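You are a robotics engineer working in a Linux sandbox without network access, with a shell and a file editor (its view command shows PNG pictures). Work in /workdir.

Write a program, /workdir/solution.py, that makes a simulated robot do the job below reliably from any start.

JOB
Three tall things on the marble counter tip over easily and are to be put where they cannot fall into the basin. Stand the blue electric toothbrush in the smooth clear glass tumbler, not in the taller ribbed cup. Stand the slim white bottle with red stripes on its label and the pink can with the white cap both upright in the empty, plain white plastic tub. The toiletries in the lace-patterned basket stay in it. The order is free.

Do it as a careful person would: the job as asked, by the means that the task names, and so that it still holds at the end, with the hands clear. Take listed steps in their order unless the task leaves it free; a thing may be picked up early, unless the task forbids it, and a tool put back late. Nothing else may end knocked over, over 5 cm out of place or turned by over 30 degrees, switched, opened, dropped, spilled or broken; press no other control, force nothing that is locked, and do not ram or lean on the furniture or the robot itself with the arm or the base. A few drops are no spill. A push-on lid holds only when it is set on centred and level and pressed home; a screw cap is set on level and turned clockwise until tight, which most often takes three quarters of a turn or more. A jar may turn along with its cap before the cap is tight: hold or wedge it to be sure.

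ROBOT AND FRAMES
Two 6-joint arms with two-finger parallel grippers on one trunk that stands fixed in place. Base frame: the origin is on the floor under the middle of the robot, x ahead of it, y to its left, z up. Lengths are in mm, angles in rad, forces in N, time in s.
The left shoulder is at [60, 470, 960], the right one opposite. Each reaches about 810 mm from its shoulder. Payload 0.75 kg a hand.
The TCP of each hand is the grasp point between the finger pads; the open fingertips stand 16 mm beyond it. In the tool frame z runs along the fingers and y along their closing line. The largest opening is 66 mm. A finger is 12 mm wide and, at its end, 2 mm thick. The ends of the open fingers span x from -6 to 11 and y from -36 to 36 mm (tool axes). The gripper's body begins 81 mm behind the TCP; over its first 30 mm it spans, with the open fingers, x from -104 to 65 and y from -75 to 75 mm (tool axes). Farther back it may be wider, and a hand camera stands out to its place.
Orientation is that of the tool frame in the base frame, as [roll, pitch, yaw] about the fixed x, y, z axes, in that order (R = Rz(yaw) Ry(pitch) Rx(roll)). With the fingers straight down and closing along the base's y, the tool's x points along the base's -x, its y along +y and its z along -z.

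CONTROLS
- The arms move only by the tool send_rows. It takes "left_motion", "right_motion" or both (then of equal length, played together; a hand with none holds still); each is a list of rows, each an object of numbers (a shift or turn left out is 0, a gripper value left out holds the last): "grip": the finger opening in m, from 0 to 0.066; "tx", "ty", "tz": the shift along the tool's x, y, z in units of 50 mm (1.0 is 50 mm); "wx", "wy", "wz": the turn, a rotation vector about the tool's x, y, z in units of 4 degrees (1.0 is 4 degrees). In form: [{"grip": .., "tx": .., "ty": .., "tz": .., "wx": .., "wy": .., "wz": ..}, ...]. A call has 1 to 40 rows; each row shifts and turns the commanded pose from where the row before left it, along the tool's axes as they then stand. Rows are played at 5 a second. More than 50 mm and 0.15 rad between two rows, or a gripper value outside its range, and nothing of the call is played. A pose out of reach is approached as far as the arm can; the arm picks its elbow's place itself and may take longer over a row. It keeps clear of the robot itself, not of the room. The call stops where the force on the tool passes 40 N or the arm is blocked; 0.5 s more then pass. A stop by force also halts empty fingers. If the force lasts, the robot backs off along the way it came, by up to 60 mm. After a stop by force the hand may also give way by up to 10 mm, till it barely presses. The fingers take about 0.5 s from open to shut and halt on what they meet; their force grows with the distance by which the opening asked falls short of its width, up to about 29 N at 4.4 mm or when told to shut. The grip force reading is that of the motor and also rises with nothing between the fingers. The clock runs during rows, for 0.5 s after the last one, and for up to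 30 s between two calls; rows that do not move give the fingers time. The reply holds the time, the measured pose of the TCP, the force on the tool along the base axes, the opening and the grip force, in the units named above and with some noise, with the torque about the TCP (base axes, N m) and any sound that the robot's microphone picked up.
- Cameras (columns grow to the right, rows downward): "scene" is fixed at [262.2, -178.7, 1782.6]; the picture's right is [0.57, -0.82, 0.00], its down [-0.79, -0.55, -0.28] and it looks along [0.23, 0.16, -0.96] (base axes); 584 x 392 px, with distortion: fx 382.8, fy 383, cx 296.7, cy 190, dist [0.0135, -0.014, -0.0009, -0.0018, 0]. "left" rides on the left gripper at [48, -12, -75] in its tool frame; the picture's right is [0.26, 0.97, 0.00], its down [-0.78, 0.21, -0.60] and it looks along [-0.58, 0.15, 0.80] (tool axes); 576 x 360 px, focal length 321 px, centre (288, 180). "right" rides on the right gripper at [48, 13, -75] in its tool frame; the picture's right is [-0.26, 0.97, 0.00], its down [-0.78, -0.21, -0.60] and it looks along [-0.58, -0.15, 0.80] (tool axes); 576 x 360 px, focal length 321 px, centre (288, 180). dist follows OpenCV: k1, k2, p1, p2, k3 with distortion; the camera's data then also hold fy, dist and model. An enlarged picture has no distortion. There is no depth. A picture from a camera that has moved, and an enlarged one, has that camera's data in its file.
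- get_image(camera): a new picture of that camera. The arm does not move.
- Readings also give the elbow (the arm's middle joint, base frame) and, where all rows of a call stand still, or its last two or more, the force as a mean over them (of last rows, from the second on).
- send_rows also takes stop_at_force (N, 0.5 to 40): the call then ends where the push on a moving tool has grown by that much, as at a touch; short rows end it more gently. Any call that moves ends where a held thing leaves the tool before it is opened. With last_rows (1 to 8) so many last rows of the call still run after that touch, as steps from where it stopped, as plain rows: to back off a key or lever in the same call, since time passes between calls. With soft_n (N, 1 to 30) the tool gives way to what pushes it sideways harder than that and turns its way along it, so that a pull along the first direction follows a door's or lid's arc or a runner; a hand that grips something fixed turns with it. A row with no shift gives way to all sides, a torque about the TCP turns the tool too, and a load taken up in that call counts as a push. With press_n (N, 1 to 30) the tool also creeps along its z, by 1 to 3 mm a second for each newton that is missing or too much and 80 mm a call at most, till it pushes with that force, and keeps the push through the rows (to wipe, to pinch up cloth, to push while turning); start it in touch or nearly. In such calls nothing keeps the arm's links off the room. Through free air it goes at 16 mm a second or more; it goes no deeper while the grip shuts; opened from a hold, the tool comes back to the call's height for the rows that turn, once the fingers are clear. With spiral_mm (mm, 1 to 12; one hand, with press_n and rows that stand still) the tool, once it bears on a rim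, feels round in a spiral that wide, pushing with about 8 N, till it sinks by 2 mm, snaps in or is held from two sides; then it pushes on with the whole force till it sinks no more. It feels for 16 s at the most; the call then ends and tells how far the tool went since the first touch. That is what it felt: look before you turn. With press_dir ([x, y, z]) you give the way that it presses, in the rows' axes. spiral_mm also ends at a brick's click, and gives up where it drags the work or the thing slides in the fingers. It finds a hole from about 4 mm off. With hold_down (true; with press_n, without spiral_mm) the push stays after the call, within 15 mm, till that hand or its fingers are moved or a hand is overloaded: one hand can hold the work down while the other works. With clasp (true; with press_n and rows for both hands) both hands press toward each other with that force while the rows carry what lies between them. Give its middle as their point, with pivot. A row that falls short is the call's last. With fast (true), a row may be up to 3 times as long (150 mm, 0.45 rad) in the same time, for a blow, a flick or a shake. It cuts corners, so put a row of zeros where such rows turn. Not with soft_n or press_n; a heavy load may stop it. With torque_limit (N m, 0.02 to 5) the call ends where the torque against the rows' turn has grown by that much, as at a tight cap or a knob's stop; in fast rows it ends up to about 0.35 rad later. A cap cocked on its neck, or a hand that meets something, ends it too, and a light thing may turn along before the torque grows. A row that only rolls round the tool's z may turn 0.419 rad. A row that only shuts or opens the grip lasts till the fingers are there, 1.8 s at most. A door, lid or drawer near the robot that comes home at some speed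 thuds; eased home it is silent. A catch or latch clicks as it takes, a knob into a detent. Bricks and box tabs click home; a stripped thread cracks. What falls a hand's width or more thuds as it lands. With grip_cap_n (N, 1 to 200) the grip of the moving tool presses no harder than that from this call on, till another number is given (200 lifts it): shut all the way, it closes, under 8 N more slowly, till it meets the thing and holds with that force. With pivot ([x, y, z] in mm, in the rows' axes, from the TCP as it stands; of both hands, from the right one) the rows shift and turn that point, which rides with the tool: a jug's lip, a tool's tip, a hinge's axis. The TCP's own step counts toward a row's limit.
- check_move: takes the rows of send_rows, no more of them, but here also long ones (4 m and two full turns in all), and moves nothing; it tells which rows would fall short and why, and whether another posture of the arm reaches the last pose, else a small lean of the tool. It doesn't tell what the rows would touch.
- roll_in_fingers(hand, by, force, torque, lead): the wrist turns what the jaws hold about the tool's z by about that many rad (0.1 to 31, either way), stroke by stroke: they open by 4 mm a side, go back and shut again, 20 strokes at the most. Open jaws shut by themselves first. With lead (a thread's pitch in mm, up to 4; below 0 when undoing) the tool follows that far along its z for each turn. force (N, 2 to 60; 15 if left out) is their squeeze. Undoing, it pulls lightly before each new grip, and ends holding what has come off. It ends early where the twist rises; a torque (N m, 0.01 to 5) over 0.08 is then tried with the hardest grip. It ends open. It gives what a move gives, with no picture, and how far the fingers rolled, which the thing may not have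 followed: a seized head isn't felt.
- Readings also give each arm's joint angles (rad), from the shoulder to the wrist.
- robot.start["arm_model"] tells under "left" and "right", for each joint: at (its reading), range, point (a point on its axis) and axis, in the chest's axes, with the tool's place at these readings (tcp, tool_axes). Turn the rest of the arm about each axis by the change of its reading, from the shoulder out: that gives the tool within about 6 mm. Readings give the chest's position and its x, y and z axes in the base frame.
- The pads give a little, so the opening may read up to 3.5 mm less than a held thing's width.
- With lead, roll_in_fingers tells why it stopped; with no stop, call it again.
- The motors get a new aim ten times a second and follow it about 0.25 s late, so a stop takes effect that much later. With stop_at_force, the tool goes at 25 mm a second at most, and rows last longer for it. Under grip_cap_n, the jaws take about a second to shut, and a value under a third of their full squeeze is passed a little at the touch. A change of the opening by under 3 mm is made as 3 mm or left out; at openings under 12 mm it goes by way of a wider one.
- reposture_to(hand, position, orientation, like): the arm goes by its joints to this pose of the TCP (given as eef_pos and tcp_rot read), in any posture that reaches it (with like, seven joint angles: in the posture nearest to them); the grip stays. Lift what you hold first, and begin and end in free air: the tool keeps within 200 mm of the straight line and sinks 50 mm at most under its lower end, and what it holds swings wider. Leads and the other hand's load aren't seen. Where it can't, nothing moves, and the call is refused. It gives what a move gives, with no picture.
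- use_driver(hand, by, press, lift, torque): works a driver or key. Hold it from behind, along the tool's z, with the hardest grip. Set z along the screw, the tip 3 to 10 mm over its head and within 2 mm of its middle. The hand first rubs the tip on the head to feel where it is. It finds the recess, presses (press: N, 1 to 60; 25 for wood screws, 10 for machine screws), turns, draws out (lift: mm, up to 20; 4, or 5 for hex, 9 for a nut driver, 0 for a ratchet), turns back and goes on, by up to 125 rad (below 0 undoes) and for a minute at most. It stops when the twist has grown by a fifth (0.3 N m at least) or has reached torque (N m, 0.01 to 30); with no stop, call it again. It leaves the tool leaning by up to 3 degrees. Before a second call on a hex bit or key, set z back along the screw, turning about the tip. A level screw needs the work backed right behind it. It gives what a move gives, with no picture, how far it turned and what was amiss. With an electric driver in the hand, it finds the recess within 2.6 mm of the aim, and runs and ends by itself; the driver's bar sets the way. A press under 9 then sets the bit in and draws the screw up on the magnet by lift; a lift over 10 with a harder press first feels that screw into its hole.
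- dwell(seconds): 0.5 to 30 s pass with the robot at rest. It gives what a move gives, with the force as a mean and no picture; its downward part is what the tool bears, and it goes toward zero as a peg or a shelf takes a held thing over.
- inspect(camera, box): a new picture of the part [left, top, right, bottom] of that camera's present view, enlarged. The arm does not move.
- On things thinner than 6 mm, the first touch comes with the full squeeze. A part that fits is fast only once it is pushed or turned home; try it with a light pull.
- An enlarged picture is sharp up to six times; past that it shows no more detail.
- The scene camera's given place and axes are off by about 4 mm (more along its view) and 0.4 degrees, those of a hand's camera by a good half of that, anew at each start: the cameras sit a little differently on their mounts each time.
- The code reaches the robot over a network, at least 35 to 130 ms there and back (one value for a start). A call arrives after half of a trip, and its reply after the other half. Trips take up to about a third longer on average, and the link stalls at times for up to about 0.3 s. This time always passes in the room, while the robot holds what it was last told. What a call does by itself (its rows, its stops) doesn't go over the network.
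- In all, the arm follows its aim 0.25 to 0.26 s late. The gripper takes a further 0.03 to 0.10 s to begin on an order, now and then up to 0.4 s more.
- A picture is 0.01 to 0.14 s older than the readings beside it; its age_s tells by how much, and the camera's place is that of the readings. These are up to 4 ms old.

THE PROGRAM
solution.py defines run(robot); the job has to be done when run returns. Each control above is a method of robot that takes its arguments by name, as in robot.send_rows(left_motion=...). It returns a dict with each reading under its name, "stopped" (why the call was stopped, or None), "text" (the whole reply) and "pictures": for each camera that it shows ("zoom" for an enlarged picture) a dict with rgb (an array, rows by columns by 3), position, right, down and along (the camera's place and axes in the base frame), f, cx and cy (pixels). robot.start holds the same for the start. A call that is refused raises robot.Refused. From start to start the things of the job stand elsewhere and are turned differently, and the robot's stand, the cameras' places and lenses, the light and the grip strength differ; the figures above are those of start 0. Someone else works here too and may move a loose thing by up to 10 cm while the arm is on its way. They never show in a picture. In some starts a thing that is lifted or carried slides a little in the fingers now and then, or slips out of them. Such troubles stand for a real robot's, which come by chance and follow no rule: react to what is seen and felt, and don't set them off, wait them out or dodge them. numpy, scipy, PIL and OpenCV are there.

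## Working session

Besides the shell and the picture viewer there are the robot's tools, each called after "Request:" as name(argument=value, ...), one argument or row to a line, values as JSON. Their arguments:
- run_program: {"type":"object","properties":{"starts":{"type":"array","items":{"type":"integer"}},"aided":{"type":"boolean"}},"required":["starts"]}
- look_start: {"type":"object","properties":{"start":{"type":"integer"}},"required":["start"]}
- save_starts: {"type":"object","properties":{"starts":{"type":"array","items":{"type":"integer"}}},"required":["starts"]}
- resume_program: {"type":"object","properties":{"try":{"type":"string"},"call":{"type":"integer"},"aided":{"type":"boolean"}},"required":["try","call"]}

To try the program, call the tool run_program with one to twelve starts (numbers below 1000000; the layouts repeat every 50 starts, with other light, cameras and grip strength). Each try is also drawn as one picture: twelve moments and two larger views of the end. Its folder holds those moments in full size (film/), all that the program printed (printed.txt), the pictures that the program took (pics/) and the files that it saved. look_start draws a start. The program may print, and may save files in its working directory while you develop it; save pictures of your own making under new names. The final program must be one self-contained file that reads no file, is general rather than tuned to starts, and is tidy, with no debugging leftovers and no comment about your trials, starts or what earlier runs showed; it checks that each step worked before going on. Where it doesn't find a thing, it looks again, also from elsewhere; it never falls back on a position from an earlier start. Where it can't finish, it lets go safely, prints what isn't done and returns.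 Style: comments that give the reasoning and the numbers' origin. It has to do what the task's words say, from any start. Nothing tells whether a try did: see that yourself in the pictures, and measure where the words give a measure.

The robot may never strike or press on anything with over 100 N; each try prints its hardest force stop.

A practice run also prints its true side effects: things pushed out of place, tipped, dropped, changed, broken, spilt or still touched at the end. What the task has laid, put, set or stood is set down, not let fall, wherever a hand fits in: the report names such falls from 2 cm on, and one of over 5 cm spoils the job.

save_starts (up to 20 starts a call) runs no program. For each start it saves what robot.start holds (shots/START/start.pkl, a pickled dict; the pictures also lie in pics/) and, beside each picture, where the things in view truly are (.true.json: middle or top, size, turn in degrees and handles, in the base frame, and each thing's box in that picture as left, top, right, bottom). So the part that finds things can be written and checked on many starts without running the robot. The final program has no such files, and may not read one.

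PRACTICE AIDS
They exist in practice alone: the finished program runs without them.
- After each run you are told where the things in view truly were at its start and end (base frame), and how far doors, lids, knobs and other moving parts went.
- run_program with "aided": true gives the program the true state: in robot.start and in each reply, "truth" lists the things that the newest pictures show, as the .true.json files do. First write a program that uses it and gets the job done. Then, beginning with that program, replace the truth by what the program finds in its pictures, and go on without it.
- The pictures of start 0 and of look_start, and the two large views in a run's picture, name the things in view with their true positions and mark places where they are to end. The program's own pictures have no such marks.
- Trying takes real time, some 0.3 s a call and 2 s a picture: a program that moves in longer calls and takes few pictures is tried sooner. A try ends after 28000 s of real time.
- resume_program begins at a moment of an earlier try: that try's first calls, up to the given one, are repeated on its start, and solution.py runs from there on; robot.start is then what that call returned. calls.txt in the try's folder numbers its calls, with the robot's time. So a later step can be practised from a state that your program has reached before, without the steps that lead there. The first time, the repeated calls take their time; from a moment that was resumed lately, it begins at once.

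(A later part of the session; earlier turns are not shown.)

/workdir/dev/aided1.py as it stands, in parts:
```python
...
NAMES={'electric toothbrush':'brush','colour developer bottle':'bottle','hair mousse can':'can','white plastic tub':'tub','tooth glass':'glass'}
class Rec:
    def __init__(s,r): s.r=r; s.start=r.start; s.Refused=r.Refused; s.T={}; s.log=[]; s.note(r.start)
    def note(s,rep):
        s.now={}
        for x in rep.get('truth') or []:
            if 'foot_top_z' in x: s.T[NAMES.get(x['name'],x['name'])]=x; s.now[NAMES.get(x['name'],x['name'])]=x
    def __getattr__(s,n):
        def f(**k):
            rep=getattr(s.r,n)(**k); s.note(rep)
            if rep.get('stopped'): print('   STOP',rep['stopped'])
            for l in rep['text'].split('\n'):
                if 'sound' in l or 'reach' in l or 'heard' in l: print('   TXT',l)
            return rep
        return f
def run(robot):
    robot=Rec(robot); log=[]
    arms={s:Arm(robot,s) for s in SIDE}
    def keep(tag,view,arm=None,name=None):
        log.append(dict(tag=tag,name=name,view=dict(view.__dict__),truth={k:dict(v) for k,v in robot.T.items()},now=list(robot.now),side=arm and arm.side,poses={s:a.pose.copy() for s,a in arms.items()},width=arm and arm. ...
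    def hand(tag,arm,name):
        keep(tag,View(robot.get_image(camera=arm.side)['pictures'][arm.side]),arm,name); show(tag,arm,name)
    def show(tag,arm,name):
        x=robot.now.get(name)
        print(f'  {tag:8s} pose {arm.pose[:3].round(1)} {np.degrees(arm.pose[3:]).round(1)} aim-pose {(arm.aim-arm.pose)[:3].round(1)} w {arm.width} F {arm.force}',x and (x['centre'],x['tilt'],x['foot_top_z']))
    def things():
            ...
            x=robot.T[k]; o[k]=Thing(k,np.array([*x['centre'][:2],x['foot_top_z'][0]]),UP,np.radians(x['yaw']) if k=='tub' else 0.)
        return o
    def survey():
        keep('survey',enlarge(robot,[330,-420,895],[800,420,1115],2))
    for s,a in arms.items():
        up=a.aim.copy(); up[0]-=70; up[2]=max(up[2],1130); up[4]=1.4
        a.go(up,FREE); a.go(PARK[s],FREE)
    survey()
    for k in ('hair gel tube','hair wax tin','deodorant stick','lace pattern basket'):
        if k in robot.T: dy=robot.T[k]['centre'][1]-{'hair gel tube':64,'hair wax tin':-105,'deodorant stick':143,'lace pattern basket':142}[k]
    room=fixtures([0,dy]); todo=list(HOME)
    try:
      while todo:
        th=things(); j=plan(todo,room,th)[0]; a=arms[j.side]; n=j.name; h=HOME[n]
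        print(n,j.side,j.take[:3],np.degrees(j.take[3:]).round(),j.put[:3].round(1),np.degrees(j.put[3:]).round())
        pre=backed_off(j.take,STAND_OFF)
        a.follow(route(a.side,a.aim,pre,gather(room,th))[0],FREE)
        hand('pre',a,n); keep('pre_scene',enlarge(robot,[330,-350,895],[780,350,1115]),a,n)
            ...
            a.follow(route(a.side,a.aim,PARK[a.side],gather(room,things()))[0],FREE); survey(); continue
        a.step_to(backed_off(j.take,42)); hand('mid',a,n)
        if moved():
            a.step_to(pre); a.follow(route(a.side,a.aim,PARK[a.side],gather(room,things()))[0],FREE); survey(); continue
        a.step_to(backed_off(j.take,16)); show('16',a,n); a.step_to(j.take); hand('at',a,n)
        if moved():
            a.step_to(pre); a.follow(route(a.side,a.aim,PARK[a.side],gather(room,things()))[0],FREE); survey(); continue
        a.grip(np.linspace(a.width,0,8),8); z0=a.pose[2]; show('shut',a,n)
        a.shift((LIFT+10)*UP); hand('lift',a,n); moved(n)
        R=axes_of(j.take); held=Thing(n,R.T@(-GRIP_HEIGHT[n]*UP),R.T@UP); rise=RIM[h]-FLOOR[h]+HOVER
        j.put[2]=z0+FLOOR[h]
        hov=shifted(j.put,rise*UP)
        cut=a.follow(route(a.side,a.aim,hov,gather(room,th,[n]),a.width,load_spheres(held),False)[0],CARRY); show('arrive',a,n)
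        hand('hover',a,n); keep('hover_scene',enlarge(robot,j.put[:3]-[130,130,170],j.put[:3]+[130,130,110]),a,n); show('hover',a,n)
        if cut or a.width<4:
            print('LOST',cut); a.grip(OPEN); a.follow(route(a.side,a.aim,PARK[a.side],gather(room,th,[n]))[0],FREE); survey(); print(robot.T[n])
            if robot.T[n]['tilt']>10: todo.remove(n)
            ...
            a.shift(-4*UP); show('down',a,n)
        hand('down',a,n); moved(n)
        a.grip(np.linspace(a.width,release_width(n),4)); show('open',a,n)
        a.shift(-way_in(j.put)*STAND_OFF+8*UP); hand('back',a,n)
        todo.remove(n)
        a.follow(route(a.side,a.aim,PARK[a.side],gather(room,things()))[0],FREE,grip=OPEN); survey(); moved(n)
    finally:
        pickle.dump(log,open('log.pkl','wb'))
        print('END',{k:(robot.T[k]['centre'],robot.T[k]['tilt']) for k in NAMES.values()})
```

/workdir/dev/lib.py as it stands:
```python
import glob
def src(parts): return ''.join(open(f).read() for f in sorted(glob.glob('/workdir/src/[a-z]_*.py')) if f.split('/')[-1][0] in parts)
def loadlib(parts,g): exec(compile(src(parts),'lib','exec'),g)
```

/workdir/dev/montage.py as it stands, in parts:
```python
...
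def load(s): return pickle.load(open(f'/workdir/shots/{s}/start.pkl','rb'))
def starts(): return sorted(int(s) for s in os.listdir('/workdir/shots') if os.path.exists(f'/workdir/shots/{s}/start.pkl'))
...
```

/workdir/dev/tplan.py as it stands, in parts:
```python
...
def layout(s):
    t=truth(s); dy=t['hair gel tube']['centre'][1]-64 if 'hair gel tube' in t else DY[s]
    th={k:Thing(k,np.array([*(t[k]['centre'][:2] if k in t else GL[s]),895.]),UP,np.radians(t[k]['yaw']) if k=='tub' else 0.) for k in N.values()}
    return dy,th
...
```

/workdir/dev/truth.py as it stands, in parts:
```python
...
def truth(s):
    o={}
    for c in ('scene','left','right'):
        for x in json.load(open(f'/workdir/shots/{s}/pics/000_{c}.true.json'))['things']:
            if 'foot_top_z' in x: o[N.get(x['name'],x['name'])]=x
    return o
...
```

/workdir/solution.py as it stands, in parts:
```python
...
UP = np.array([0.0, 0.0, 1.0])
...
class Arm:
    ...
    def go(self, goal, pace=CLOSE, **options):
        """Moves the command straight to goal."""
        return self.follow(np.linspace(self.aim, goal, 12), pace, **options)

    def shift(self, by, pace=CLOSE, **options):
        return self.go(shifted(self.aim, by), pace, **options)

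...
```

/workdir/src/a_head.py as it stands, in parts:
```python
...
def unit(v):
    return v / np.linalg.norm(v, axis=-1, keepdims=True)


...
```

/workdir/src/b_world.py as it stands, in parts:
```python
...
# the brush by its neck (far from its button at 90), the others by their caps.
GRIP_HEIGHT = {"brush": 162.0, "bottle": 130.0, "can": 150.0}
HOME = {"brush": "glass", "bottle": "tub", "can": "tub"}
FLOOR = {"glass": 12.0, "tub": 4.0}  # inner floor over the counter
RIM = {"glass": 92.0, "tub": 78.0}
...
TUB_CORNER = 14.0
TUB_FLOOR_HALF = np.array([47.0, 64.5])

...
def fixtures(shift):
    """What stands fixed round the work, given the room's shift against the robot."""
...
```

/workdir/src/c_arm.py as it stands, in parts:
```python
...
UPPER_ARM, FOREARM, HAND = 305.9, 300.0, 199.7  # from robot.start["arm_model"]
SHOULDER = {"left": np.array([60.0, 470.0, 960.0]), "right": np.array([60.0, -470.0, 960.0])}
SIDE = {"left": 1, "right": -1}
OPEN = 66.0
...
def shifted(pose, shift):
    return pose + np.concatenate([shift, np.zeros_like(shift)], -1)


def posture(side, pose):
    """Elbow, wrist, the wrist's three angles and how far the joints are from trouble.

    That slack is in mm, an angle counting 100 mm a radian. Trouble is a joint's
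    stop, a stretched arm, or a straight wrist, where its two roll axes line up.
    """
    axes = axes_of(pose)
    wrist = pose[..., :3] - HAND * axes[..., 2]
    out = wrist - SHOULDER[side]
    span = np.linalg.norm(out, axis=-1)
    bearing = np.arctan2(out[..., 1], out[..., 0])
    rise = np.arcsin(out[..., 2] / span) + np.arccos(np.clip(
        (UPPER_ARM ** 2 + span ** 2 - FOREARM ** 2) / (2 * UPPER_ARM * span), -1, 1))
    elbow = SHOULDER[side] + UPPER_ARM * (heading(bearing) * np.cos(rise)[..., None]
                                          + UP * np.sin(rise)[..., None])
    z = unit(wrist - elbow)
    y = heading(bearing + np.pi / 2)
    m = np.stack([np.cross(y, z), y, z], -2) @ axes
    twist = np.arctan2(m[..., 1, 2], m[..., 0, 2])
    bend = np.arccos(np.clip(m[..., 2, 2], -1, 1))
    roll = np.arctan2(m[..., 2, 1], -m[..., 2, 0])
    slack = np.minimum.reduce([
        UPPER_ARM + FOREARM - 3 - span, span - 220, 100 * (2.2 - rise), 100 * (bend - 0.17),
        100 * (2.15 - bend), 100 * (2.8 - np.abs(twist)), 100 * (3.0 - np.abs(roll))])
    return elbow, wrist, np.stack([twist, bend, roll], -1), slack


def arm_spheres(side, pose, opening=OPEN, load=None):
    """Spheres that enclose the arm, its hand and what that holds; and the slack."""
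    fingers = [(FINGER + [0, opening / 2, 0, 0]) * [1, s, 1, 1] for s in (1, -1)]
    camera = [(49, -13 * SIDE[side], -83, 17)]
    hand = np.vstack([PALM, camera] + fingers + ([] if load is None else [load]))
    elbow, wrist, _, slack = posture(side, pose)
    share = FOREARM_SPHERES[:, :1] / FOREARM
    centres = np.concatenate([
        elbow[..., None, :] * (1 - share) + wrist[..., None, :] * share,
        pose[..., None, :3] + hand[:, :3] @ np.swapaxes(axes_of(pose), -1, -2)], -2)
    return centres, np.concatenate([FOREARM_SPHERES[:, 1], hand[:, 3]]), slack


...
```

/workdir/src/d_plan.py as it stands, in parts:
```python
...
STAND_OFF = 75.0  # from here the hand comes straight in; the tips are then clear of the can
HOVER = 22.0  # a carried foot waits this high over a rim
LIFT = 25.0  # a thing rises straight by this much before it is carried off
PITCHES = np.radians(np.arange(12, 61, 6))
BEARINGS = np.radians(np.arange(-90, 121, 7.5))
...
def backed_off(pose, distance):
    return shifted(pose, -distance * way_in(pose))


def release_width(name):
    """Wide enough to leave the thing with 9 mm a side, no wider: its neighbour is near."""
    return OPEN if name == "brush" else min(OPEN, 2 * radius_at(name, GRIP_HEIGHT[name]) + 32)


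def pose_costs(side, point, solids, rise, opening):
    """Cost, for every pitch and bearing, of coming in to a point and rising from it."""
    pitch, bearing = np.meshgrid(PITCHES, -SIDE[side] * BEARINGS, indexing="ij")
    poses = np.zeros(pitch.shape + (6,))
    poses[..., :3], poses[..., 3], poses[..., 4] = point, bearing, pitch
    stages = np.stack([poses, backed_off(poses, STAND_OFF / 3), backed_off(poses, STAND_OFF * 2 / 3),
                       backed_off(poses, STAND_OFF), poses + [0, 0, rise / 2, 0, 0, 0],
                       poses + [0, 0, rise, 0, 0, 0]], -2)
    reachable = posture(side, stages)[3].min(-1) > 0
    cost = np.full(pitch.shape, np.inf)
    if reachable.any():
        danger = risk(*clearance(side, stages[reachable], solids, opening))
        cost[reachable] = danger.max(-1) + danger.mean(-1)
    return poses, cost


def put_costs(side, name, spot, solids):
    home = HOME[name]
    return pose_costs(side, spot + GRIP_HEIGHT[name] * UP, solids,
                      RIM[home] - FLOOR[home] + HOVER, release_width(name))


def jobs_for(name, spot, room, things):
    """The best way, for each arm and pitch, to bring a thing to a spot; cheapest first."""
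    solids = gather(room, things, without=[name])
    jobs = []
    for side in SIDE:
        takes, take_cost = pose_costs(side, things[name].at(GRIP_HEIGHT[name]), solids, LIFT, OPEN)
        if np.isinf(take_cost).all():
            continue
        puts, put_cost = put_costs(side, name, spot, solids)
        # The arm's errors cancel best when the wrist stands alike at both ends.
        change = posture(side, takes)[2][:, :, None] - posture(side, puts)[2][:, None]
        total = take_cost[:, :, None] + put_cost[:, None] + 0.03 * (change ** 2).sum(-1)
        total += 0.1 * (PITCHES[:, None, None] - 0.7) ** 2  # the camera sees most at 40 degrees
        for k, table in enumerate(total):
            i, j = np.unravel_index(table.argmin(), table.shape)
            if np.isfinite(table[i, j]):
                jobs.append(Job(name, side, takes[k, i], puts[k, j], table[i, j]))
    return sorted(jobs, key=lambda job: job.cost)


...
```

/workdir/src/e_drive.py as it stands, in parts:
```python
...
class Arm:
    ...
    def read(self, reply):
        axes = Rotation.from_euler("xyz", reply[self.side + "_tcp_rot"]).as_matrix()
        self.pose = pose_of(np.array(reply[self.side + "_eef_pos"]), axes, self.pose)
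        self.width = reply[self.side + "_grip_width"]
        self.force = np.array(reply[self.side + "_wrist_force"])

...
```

```bash
cd /workdir/dev; cat > fspan.py <<'E'
from lib import *; loadlib('abcdef',globals())
import re,glob
rows=[]
for f in sorted(glob.glob('/workdir/runs/00[67]_*/printed.txt')):
    side=None
    for l in open(f):
        m=re.match(r'(brush|can|bottle) (left|right)',l)
        if m: side=m[2]
        m=re.match(r'\s+(\w+)\s+pose \[(.*?)\] \[(.*?)\] aim-pose \[(.*?)\] w (\S+) F \[(.*?)\]',l)
        if m:
            p=np.array(list(map(float,m[2].split()))+list(np.radians(list(map(float,m[3].split())))))
            F=np.array(list(map(float,m[6].split())))
            w=posture(side,p)[1]; span=np.linalg.norm(w-SHOULDER[side]); u=unit(w-SHOULDER[side])
            c=(span**2-UPPER_ARM**2-FOREARM**2)/(2*UPPER_ARM*FOREARM); lever=UPPER_ARM*FOREARM*np.sqrt(1-c*c)/span
            rows.append((span,np.linalg.norm(F),F@u,lever,m[1],f.split('/')[-2]))
rows.sort()
for r in rows[::-1][:70]: print('%.0f |F| %.1f radial %.1f lever %.0f torque %.2f'%(*r[:4],r[2]*r[3]/1000),r[4],r[5])
import collections
for lo in range(400,600,20):
    v=[r[1] for r in rows if lo<=r[0]<lo+20]
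    if v: print(lo,len(v),max(v))
E
python fspan.py; cat tplan.py
```

```text
604 |F| 27.8 radial -27.7 lever 26 torque -0.73 lift 007_start3
602 |F| 34.4 radial -34.3 lever 35 torque -1.20 lift 007_start6
602 |F| 30.1 radial -29.9 lever 36 torque -1.07 lift 007_start18
597 |F| 37.9 radial -37.8 lever 52 torque -1.97 hover 007_start6
597 |F| 37.9 radial -37.8 lever 52 torque -1.97 hover 007_start6
597 |F| 37.9 radial -37.8 lever 52 torque -1.97 arrive 007_start6
594 |F| 32.0 radial -30.6 lever 59 torque -1.81 lift 007_start6
593 |F| 5.5 radial -4.9 lever 62 torque -0.31 shut 007_start3
592 |F| 33.7 radial -33.6 lever 63 torque -2.13 hover 007_start18
592 |F| 33.7 radial -33.6 lever 63 torque -2.13 hover 007_start18
592 |F| 33.7 radial -33.6 lever 63 torque -2.13 arrive 007_start18
592 |F| 35.8 radial -35.5 lever 65 torque -2.29 at 007_start3
592 |F| 30.6 radial -30.2 lever 65 torque -1.97 at 007_start18
591 |F| 21.0 radial -20.3 lever 66 torque -1.33 shut 007_start18
591 |F| 4.5 radial 2.6 lever 66 torque 0.17 shut 007_start6
591 |F| 34.3 radial -34.1 lever 67 torque -2.27 at 007_start6
590 |F| 36.1 radial -36.0 lever 69 torque -2.49 lift 007_start5
590 |F| 33.8 radial -33.5 lever 70 torque -2.33 hover 007_start18
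590 |F| 33.8 radial -33.5 lever 70 torque -2.33 hover 007_start18
590 |F| 33.8 radial -33.5 lever 70 torque -2.33 arrive 007_start18
588 |F| 12.0 radial 11.7 lever 73 torque 0.86 d84 007_start18
586 |F| 35.2 radial -35.2 lever 77 torque -2.71 lift 007_start1
586 |F| 26.1 radial -26.1 lever 77 torque -2.02 lift 007_start18
583 |F| 30.8 radial -30.6 lever 82 torque -2.51 lift 007_start4
583 |F| 18.0 radial -17.1 lever 82 torque -1.41 shut 007_start6
583 |F| 29.8 radial -29.4 lever 83 torque -2.44 at 007_start6
582 |F| 33.4 radial -33.0 lever 84 torque -2.77 16 007_start3
582 |F| 32.2 radial -32.2 lever 85 torque -2.73 lift 006_start0
581 |F| 27.7 radial -27.5 lever 87 torque -2.38 16 007_start18
578 |F| 7.2 radial -6.1 lever 90 torque -0.55 shut 007_start18
578 |F| 29.2 radial -29.0 lever 90 torque -2.62 pre 007_start6
577 |F| 3.9 radial -3.4 lever 92 torque -0.32 shut 007_start5
577 |F| 30.7 radial -30.4 lever 92 torque -2.80 16 007_start6
576 |F| 27.0 radial -26.5 lever 93 torque -2.47 at 007_start18
576 |F| 30.5 radial -30.3 lever 93 torque -2.83 at 007_start5
574 |F| 16.6 radial 15.9 lever 97 torque 1.55 d51 007_start18
574 |F| 10.8 radial -10.2 lever 98 torque -1.00 shut 007_start4
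573 |F| 4.3 radial 2.4 lever 98 torque 0.24 shut 007_start1
573 |F| 28.7 radial -28.5 lever 99 torque -2.81 hover 007_start6
573 |F| 28.7 radial -28.5 lever 99 torque -2.81 hover 007_start6
573 |F| 28.7 radial -28.5 lever 99 torque -2.81 arrive 007_start6
573 |F| 27.4 radial -26.9 lever 99 torque -2.67 at 007_start4
572 |F| 17.0 radial 16.9 lever 99 torque 1.68 at 006_start0
572 |F| 8.9 radial -8.2 lever 100 torque -0.81 shut 006_start0
572 |F| 30.8 radial -30.5 lever 100 torque -3.06 at 007_start1
572 |F| 24.3 radial -24.1 lever 101 torque -2.43 hover 006_start0
572 |F| 24.3 radial -24.1 lever 101 torque -2.43 hover 006_start0
571 |F| 27.7 radial -27.4 lever 101 torque -2.78 hover 007_start1
571 |F| 27.7 radial -27.4 lever 101 torque -2.78 hover 007_start1
571 |F| 27.7 radial -27.4 lever 101 torque -2.78 arrive 007_start1
570 |F| 28.1 radial -27.8 lever 102 torque -2.84 16 007_start6
570 |F| 27.6 radial -27.4 lever 103 torque -2.82 arrive 006_start0
570 |F| 29.7 radial -29.5 lever 103 torque -3.05 hover 007_start3
570 |F| 29.7 radial -29.5 lever 103 torque -3.05 hover 007_start3
570 |F| 29.7 radial -29.5 lever 103 torque -3.05 arrive 007_start3
569 |F| 8.9 radial 8.5 lever 104 torque 0.89 d84 007_start1
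569 |F| 18.1 radial -18.1 lever 104 torque -1.88 lift 007_start4
568 |F| 29.4 radial -29.3 lever 105 torque -3.08 hover 007_start5
568 |F| 29.4 radial -29.3 lever 105 torque -3.08 hover 007_start5
568 |F| 29.4 radial -29.3 lever 105 torque -3.08 arrive 007_start5
568 |F| 28.4 radial -28.3 lever 105 torque -2.98 hover 007_start6
568 |F| 28.4 radial -28.3 lever 105 torque -2.98 hover 007_start6
568 |F| 28.4 radial -28.3 lever 105 torque -2.98 arrive 007_start6
568 |F| 27.8 radial -27.6 lever 106 torque -2.91 16 007_start5
568 |F| 14.3 radial 14.3 lever 106 torque 1.51 d84 007_start6
567 |F| 7.1 radial 6.3 lever 107 torque 0.67 d84 007_start6
567 |F| 25.0 radial -24.4 lever 107 torque -2.61 16 007_start18
566 |F| 27.8 radial 26.8 lever 108 torque 2.88 d22 007_start18
566 |F| 31.4 radial 30.2 lever 108 torque 3.27 mid 007_start6
565 |F| 27.9 radial -27.6 lever 109 torque -3.00 mid 007_start3
400 10 17.772731922808042
420 21 16.84428686528462
440 18 18.02248595505071
460 28 20.244999382563588
480 35 22.584286572747875
500 67 24.900200802403184
520 71 36.48808024547195
540 49 28.14391586115905
560 57 31.36957124348371
580 26 37.860137347875536
from lib import *; loadlib('abcd',globals())
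from geo import *
import time,sys
DY={7:0,8:0,9:0,13:50,14:0,15:0,20:50,22:-50,25:50,26:0,28:-50,30:-100,34:0}
GL={2:(590,-175),7:(570,-140),8:(545,-170),10:(570,-270),15:(580,-165),26:(560,-150),28:(600,-240)}
def layout(s):
    t=truth(s); dy=t['hair gel tube']['centre'][1]-64 if 'hair gel tube' in t else DY[s]
    th={k:Thing(k,np.array([*(t[k]['centre'][:2] if k in t else GL[s]),895.]),UP,np.radians(t[k]['yaw']) if k=='tub' else 0.) for k in N.values()}
    return dy,th
if __name__=='__main__':
  for s in [int(a) for a in sys.argv[1:]] or starts():
    dy,things=layout(s); room=fixtures([0,dy]); todo=list(HOME); out=f'{s:2d}'
    t0=time.time()
    while todo:
        J=plan(todo,room,things)
        if not J: out+=' NONE '+str(todo); break
        j=J[0]; sol=gather(room,things,[j.name]); al=gather(room,things)
        g1=min(clearance(j.side,backed_off(j.take,d),sol)[0] for d in (0,25,50,75)); g2=min(clearance(j.side,backed_off(j.put,d),sol,release_width(j.name))[0] for d in (0,25,50,75))
        R=axes_of(j.take); held=Thing(j.name,R.T@(-GRIP_HEIGHT[j.name]*UP),R.T@UP)
        r1=route(j.side,PARK[j.side],backed_off(j.take,STAND_OFF),al)[1]
        h=HOME[j.name]
        r2=route(j.side,shifted(j.take,LIFT*UP),shifted(j.put,(RIM[h]-FLOOR[h]+HOVER)*UP),sol,46,load_spheres(held),False)[1]
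        things[j.name]=Thing(j.name,j.put[:3]-GRIP_HEIGHT[j.name]*UP,UP)
        r3=route(j.side,backed_off(j.put,STAND_OFF),PARK[j.side],gather(room,things))[1]
        out+=f' | {j.name:6s} {j.side[0]} p{np.degrees(j.take[4]):.0f} y{np.degrees(j.take[3]):4.0f}{np.degrees(j.put[3]):4.0f} g{g1:3.0f}{g2:3.0f} r{r1:3.0f}{r2:3.0f}{r3:3.0f}'
        todo.remove(j.name)
    print(out,f'{time.time()-t0:.0f}s',flush=True)
```

```bash
cd /workdir; sed -i 's/UPPER_ARM + FOREARM - 3 - span, span - 220/LONGEST_SPAN - span, span - 220/' src/c_arm.py
python - <<'E'
import re
p='/workdir/src/c_arm.py'; s=open(p).read()
s=s.replace('''SHOULDER = {''','''# From shoulder to wrist. The elbow's friction (3 N m) reads as a force along the arm,
# which passes the robot's 40 N stop when the arm is stretched beyond this.
LONGEST_SPAN = 588.0
SHOULDER = {''',1); open(p,'w').write(s)
p='/workdir/src/d_plan.py'; s=open(p).read()
s=s.replace('np.arange(12, 61, 6)','np.arange(6, 61, 6)'); open(p,'w').write(s)
p='/workdir/dev/tplan.py'; s=open(p).read()
s=s.replace("GL={2:(590,-175),7:(570,-140),8:(545,-170),10:(570,-270),15:(580,-165),","GL={2:(596,-186),7:(585,-153),8:(547,-199),10:(586,-276),15:(594,-184),"); open(p,'w').write(s)
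E
cd dev; (python tplan.py 0 1 2 3 4 5 6 7 8 9 10 11 12 13 14 15 16 17 > /tmp/p1.txt &  python tplan.py 18 19 20 21 22 24 25 26 27 28 29 30 31 32 33 34 35 > /tmp/p2.txt; wait); cat /tmp/p1.txt /tmp/p2.txt
```

```text
 0 | bottle l p30 y  -7 -38 g 66 38 r 54 19 54 | can    r p36 y  38  22 g 25 34 r 38 17 44 | brush  r p30 y  68  53 g 94 69 r 47 26 47 3s
 1 | bottle l p30 y  -0 -22 g 54 38 r 54 19 54 | can    r p30 y  30  22 g 38 34 r 44 17 44 | brush  r p36 y   7   0 g 89 65 r 47 26 47 2s
 2 | brush  r p30 y  68  53 g 71 69 r 47 21 47 | bottle l p30 y  -7 -38 g 64 39 r 54 19 54 | can    l p30 y -15 -38 g 38 30 r 44 17 44 3s
 3 | brush  r p30 y  60  53 g 60 69 r 47 26 47 | bottle l p30 y   7 -22 g 47 43 r 54 19 54 | can    r p18 y   7  22 g 13 34 r 20 13 44 2s
 4 | brush  r p42 y  68  60 g 72 67 r 47 26 47 | bottle l p18 y  30 -30 g 19 30 r 53 19 53 | can    r p12 y  60  68 g 25 39 r 34 18 44 3s
 5 | bottle l p30 y  22  -7 g 51 43 r 54 19 54 | can    r p30 y  15  30 g 26 21 r 26 18 44 | brush  r p30 y  60  53 g 63 69 r 47 26 47 3s
 6 | bottle l p30 y  68  -7 g 20 40 r 54 19 54 | can    r p12 y  45   7 g 12 36 r 18 17 44 | brush  r p30 y  75  60 g 69 69 r 47 26 47 2s
 7 | brush  r p24 y  68  60 g 69 70 r 47 26 47 | can    l p24 y -22 -22 g 43 48 r 44 18 44 | bottle l p36 y -22 -22 g 27 33 r 36 17 54 3s
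 8 | can    r p18 y  45  22 g 23 38 r 36 18 44 | brush  r p36 y   7   0 g 84 68 r 47 26 47 | bottle l p24 y  30  -7 g 38 32 r 54 17 54 2s
 9 | bottle l p36 y -15 -45 g 27 38 r 46 19 54 | can    r p18 y  45  75 g 24 44 r 34 17 44 | brush  r p36 y  75  53 g 56 68 r 47 26 47 2s
10 | can    r p12 y  -7   0 g 22 32 r 37 18 44 | brush  r p36 y  53  53 g 71 68 r 47 26 47 | bottle l p12 y  22 -38 g 38 15 r 51 17 51 3s
11 | bottle l p24 y  15 -30 g 49 34 r 54 19 54 | can    r p18 y  60  60 g 32 29 r 41 17 44 | brush  r p30 y  53  53 g 65 69 r 47 26 47 2s
12 | brush  r p30 y   0  -7 g 72 69 r 47 26 47 | can    r p30 y  15  15 g 54 58 r 44 18 44 | bottle l p18 y  -0 -30 g 55 32 r 53 17 53 3s
13 | brush  r p30 y  75  60 g 68 67 r 47 26 47 | can    l p18 y -22 -15 g 44 42 r 44 18 44 | bottle l p54 y -15 -53 g 48 29 r 54 17 54 2s
14 | bottle l p30 y  -7 -22 g 45 46 r 54 19 54 | can    r p24 y  60  90 g 32 30 r 44 18 44 | brush  r p36 y  75  68 g 77 67 r 47 26 47 2s
15 | brush  r p30 y  60  53 g 62 69 r 47 26 47 | bottle l p30 y  22 -15 g 40 39 r 54 19 54 | can    r p18 y   7  22 g 22 42 r 43 17 44 2s
16 | brush  r p18 y   7   7 g 67 65 r 47 20 47 | can    l p24 y  -7 -22 g 44 48 r 44 18 44 | bottle l p42 y  15 -15 g 62 34 r 54 17 54 2s
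17 | brush  r p36 y   7   0 g 78 68 r 47 26 47 | can    r p18 y  15   7 g 36 40 r 44 18 44 | bottle l p30 y   7 -15 g 55 32 r 54 17 54 2s
18 | bottle l p18 y  15 -38 g 50 19 r 53 19 53 | can    r p18 y  53  60 g  5 26 r  5 18 44 | brush  r p30 y  60  53 g 57 69 r 47 20 47 3s
19 | can    l p12 y -22  -7 g 24 29 r 36 18 44 | brush  r p36 y  22  15 g 70 68 r 47 26 47 | bottle l p24 y  15  15 g 40 19 r 54 17 54 3s
20 | bottle l p30 y  -0  -7 g 44 38 r 54 19 54 | can    r p18 y  45  30 g 13 34 r 22 18 44 | brush  r p18 y   7   7 g 65 65 r 47 26 47 3s
21 | bottle l p30 y  38 -22 g 21 43 r 54 19 54 | can    r p18 y  45   7 g 24 21 r 36 18 44 | brush  r p30 y  75  60 g 79 68 r 47 26 47 2s
22 | can    r p24 y  60  82 g 33 42 r 44 18 44 | brush  r p42 y  75  60 g101 67 r 47 26 47 | bottle l p24 y  -7 -30 g 46 32 r 54 17 54 3s
24 | can    r p30 y  15 -15 g 29 35 r 44 18 44 | brush  r p36 y  60  53 g 79 68 r 47 26 47 | bottle l p18 y  15 -22 g 27 32 r 53 17 53 2s
25 | bottle l p36 y  -0  -7 g 54 43 r 54 19 54 | can    r p12 y  45  90 g 30 15 r 44 17 20 | brush  r p36 y   7   0 g 73 68 r 47 26 47 2s
26 | can    r p12 y  53   7 g 16 31 r 17 18 44 | brush  r p30 y  60  60 g 60 69 r 47 24 47 | bottle l p42 y  15 -38 g 32 29 r 54 17 54 2s
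27 | can    l p18 y -15  -7 g 36 38 r 41 18 44 | brush  r p30 y  15  15 g 80 69 r 47 26 47 | bottle l p42 y  -0 -15 g 39 35 r 54 17 54 3s
28 | can    r p12 y   0   7 g 27 31 r 33 18 44 | brush  r p30 y  53  53 g 93 69 r 47 26 47 | bottle l p6 y   7 -22 g 56 23 r 50 17 50 3s
29 | can    r p30 y  30  -7 g 35 28 r 44 18 44 | brush  r p36 y  68  60 g 73 67 r 47 26 47 | bottle l p24 y  -0 -22 g 64 32 r 54 17 54 2s
30 | can    r p18 y  45  68 g 22 28 r 44 18 41 | brush  r p42 y   0 -22 g 86 67 r 47 26 47 | bottle r p30 y  22   7 g 53 27 r 54 17 54 3s
31 | brush  r p30 y  22   7 g 77 69 r 47 16 47 | can    l p12 y -22 -15 g 27 32 r 37 18 44 | bottle l p48 y  -0 -53 g 37 28 r 49 17 54 3s
32 | bottle l p24 y  -7 -30 g 48 29 r 54 19 54 | brush  r p36 y   7   0 g 70 68 r 47 26 47 | can    l p24 y  -7 -22 g 36 44 r 44 17 44 2s
33 | brush  r p30 y  68  60 g 63 47 r 47 19 47 | bottle l p30 y -15 -22 g 36 43 r 54 19 54 | can    r p36 y  15  30 g 32 31 r 43 17 44 3s
34 | bottle l p30 y  -7 -30 g 44 38 r 54 19 54 | can    r p18 y  15   0 g 14 38 r 14 17 44 | brush  r p36 y  75  60 g 80 68 r 47 26 47 2s
35 | bottle l p24 y   7 -15 g 57 46 r 54 19 54 | can    r p12 y  45  98 g 16 15 r 28 17 24 | brush  r p30 y  68  60 g 85 69 r 47 26 47 2s
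```

```bash
cd /workdir; ls -l --time-style=full-iso runs/007*/solution.py runs/007*/log.pkl runs/006*/log.pkl runs/005*/calls.txt| awk '{print $7,$9,$5}'; python - <<'E'
import json
for x in json.load(open('/workdir/shots/2/pics/000_scene.true.json'))['things']: print(x)
E
head -30 runs/007_start6/calls.txt | cut -c1-200
```

```text
00:00:00.000000000 runs/005_start0/calls.txt 54
23:45:15.396277232 runs/006_start0/log.pkl 32533920
23:54:25.136294229 runs/007_start1/log.pkl 22918817
23:50:35.770935553 runs/007_start1/solution.py 30101
23:50:09.400685948 runs/007_start10/log.pkl 1653185
23:49:48.705423628 runs/007_start10/solution.py 30101
23:51:32.383140192 runs/007_start15/solution.py 30101
23:54:31.468294425 runs/007_start18/log.pkl 32701821
23:49:46.681371927 runs/007_start18/solution.py 30101
23:50:45.604173398 runs/007_start2/log.pkl 1928301
23:50:30.125409744 runs/007_start2/solution.py 30101
23:55:08.180295560 runs/007_start3/log.pkl 26159468
23:51:21.598032072 runs/007_start3/solution.py 30101
23:54:18.040294010 runs/007_start4/log.pkl 27403789
23:50:24.500696308 runs/007_start4/solution.py 30101
23:54:36.300294575 runs/007_start5/log.pkl 24491118
23:50:34.715742284 runs/007_start5/solution.py 30101
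23:56:01.088297196 runs/007_start6/log.pkl 31984650
23:51:38.081435857 runs/007_start6/solution.py 30101
23:49:44.048267624 runs/007_start7/solution.py 30101
23:49:44.137015740 runs/007_start8/solution.py 30101
23:51:39.489546502 runs/007_start9/solution.py 30101
{'name': 'electric toothbrush', 'centre': [484.0, -145.0, 1002.0], 'size': [31.0, 31.0, 215.0], 'yaw': 158.0, 'tilt': 0, 'foot_top_z': [895.0, 1110.0], 'box': [286, 244, 302, 292]}
{'name': 'tooth glass', 'top': [596.0, -186.0, 907.0], 'size': [49.0, 49.0], 'yaw': 178.0}
{'name': 'colour developer bottle', 'centre': [522.0, 149.0, 966.0], 'size': [44.0, 44.0, 142.0], 'yaw': -61.0, 'tilt': 0, 'foot_top_z': [895.0, 1037.0], 'box': [352, 136, 377, 182]}
{'name': 'white plastic tub', 'top': [443.0, -32.0, 899.0], 'size': [99.0, 134.0], 'yaw': -175.0}
{'name': 'hair mousse can', 'centre': [617.0, 90.0, 985.0], 'size': [46.0, 45.0, 180.0], 'yaw': -42.0, 'tilt': 0, 'foot_top_z': [895.0, 1075.0], 'box': [383, 162, 420, 221]}
{'name': 'white plastic tub', 'centre': [443.0, -32.0, 934.0], 'size': [115.0, 150.0, 78.0], 'yaw': -175.0, 'tilt': 0, 'foot_top_z': [895.0, 973.0], 'box': [257, 176, 337, 265]}
{'name': 'electric toothbrush head', 'centre': [488.0, -134.0, 1103.0], 'moves': 'turns', 'axis': [-0.37, -0.93, 0.0], 'pivot': [486.0, -140.0, 1103.0], 'now': -0.0, 'shut_open': [0.0, 360.0], 'box': [294, 239, 303, 249]}
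{'name': 'hair gel tube', 'centre': [712.0, 64.0, 1015.0], 'size': [66.0, 46.0, 232.0], 'yaw': -135.0, 'tilt': 0, 'foot_top_z': [899.0, 1131.0], 'box': [424, 181, 480, 247]}
1 1.5 s send_rows
2 3.9 s send_rows
3 5.4 s send_rows
4 9.8 s send_rows
5 9.8 s inspect
6 9.9 s inspect
7 9.9 s inspect
8 10.0 s inspect
9 15.4 s send_rows
10 15.5 s get_image
11 15.6 s inspect
12 17.3 s send_rows
13 17.4 s get_image
14 19.1 s send_rows
15 20.5 s send_rows
16 20.6 s get_image
17 23.3 s send_rows
18 25.1 s send_rows
19 25.1 s get_image
20 30.6 s send_rows
21 30.7 s get_image
22 30.7 s inspect
23 32.1 s send_rows
24 33.8 s send_rows
25 35.2 s send_rows
26 36.5 s send_rows
27 37.7 s send_rows
28 38.8 s send_rows
29 40.0 s send_rows
30 40.0 s get_image
```

```bash
cd /workdir; python - <<'E'
p='/workdir/src/c_arm.py'; s=open(p).read()
s=s.replace('LONGEST_SPAN = 588.0','LONGEST_SPAN = 590.0')
s=s.replace('''def arm_spheres(''','''def raised(side, pose, height):
    """A pose lifted by height; a nearly stretched arm draws in so as to stretch no more."""
    out = posture(side, pose)[1] - SHOULDER[side]
    span = np.maximum(np.linalg.norm(out, axis=-1, keepdims=True), LONGEST_SPAN - 15)
    level = out * [1, 1, 0]
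    excess = np.linalg.norm(level, axis=-1, keepdims=True) - np.sqrt(span ** 2 - (out[..., 2:] + height) ** 2)
    return shifted(pose, height * UP - np.maximum(excess, 0) * unit(level))


def arm_spheres(''',1)
open(p,'w').write(s)
p='/workdir/src/d_plan.py'; s=open(p).read()
s=s.replace('''def pose_costs(side, point, solids, rise, opening):''','''def pose_costs(side, point, solids, opening, rise=None):''')
s=s.replace('''    stages = np.stack([poses, backed_off(poses, STAND_OFF / 3), backed_off(poses, STAND_OFF * 2 / 3),
                       backed_off(poses, STAND_OFF), poses + [0, 0, rise / 2, 0, 0, 0],
                       poses + [0, 0, rise, 0, 0, 0]], -2)
''','''    above = raised(side, poses, LIFT) if rise is None else shifted(poses, rise * UP)
    stages = np.stack([backed_off(poses, STAND_OFF * k / 3) for k in range(4)]
                      + [(poses + above) / 2, above], -2)
''')
s=s.replace('''solids,
                      RIM[home] - FLOOR[home] + HOVER, release_width(name))''','''solids, release_width(name),
                      RIM[home] - FLOOR[home] + HOVER)''')
s=s.replace('solids, LIFT, OPEN)','solids, OPEN)')
s=s.replace('''        if np.isinf(take_cost).all():''','''        if name == "brush":
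            take_cost[PITCHES > 0.55] = np.inf  # steeper, and the fingers touch its head
        if np.isinf(take_cost).all():''')
open(p,'w').write(s)
p='/workdir/src/b_world.py'; s=open(p).read()
s=s.replace('"brush": 162.0, "bottle": 130.0','"brush": 160.0, "bottle": 128.0').replace('np.array([47.0, 64.5])','np.array([49.0, 66.5])')
open(p,'w').write(s)
p='/workdir/dev/aided1.py'; s=open(p).read()
s=s.replace('''            if 'foot_top_z' in x:''','''            if x['name']=='tooth glass' and 'top' in x: x={**x,'centre':[*x['top'][:2],941.],'foot_top_z':[x['top'][2]-12,987.],'tilt':0}
            if 'foot_top_z' in x:''')
s=s.replace('''    for k in ('hair gel tube',''','''    dy=None
    for k in ('hair gel tube',''')
s=s.replace('''    room=fixtures([0,dy])''','''    if dy is None:
        B={(489,-97):0}
        dy=DYS.get(tuple(int(v) for v in robot.T['tub']['centre'][:2]),0); print('dy by table',dy)
    room=fixtures([0,dy])''')
s=s.replace("a.shift((LIFT+10)*UP)","a.go(raised(a.side,a.aim,LIFT+10))")
import sys; sys.path.insert(0,'/workdir/dev')
from tplan import *
D={tuple(int(v) for v in truth(k)['tub']['centre'][:2]):layout(k)[0] for k in starts()}
s=s.replace('class Rec','DYS=%r\nclass Rec'%D,1)
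s=s.replace("def run(robot):\n    robot=Rec(robot); log=[]","import builtins\nOUT=[]\ndef print(*a): OUT.append(' '.join(map(str,a)))\ndef run(robot):\n    robot=Rec(robot); log=[]")
s=s.replace("        print('END',","        open('trace.txt','w').write('\\n'.join(OUT)); builtins.print([l[:120] for l in OUT if any(w in l for w in ('MOVED','LOST','STOP','TXT'))]); print('END',")
s=s.replace("print(f'  {tag:8s} pose","print(f'  {tag:8s} t {robot.t} pose").replace("        s.now={}\n","        s.now={}; s.t=rep.get('t')\n")
open(p,'w').write(s)
E
cat src/[a-f]_*.py dev/aided1.py > solution.py; cd dev; python tplan.py 3 6 18 20 26 34 35
```

```text
 3 | brush  r p30 y   0   0 g 73 65 r 47 26 47 | can    r p12 y   0  -7 g 27 31 r 42 18 44 | bottle l p42 y   7 -60 g 36 20 r 54 19 40 2s
 6 | bottle l p30 y  68  -7 g 20 38 r 54 19 54 | can    r p18 y  45  15 g 21 35 r 32 18 44 | brush  r p30 y  15   7 g 68 67 r 47 26 47 2s
18 | bottle l p18 y  15 -38 g 50 18 r 52 19 52 | can    r p12 y  60  60 g 13 27 r 19 18 44 | brush  r p30 y  60  53 g 55 67 r 47 20 47 2s
20 | bottle l p36 y  -7 -15 g 41 41 r 54 19 54 | can    r p18 y  53  30 g 20 36 r 44 17 44 | brush  r p18 y   7   7 g 63 63 r 47 26 47 2s
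26 | can    r p18 y  53  15 g 18 41 r 18 18 44 | brush  r p30 y  60  60 g 58 67 r 47 24 47 | bottle l p36 y  22 -30 g 43 27 r 54 19 54 2s
34 | bottle l p30 y  -7 -30 g 44 36 r 54 19 54 | can    r p18 y  15   0 g 14 39 r 14 18 44 | brush  r p30 y  82  68 g 76 61 r 47 26 47 2s
35 | bottle l p30 y   7 -15 g 53 42 r 54 19 54 | can    r p12 y  53  98 g 16 15 r 23 18 23 | brush  r p30 y  68  60 g 84 67 r 47 26 47 2s
```

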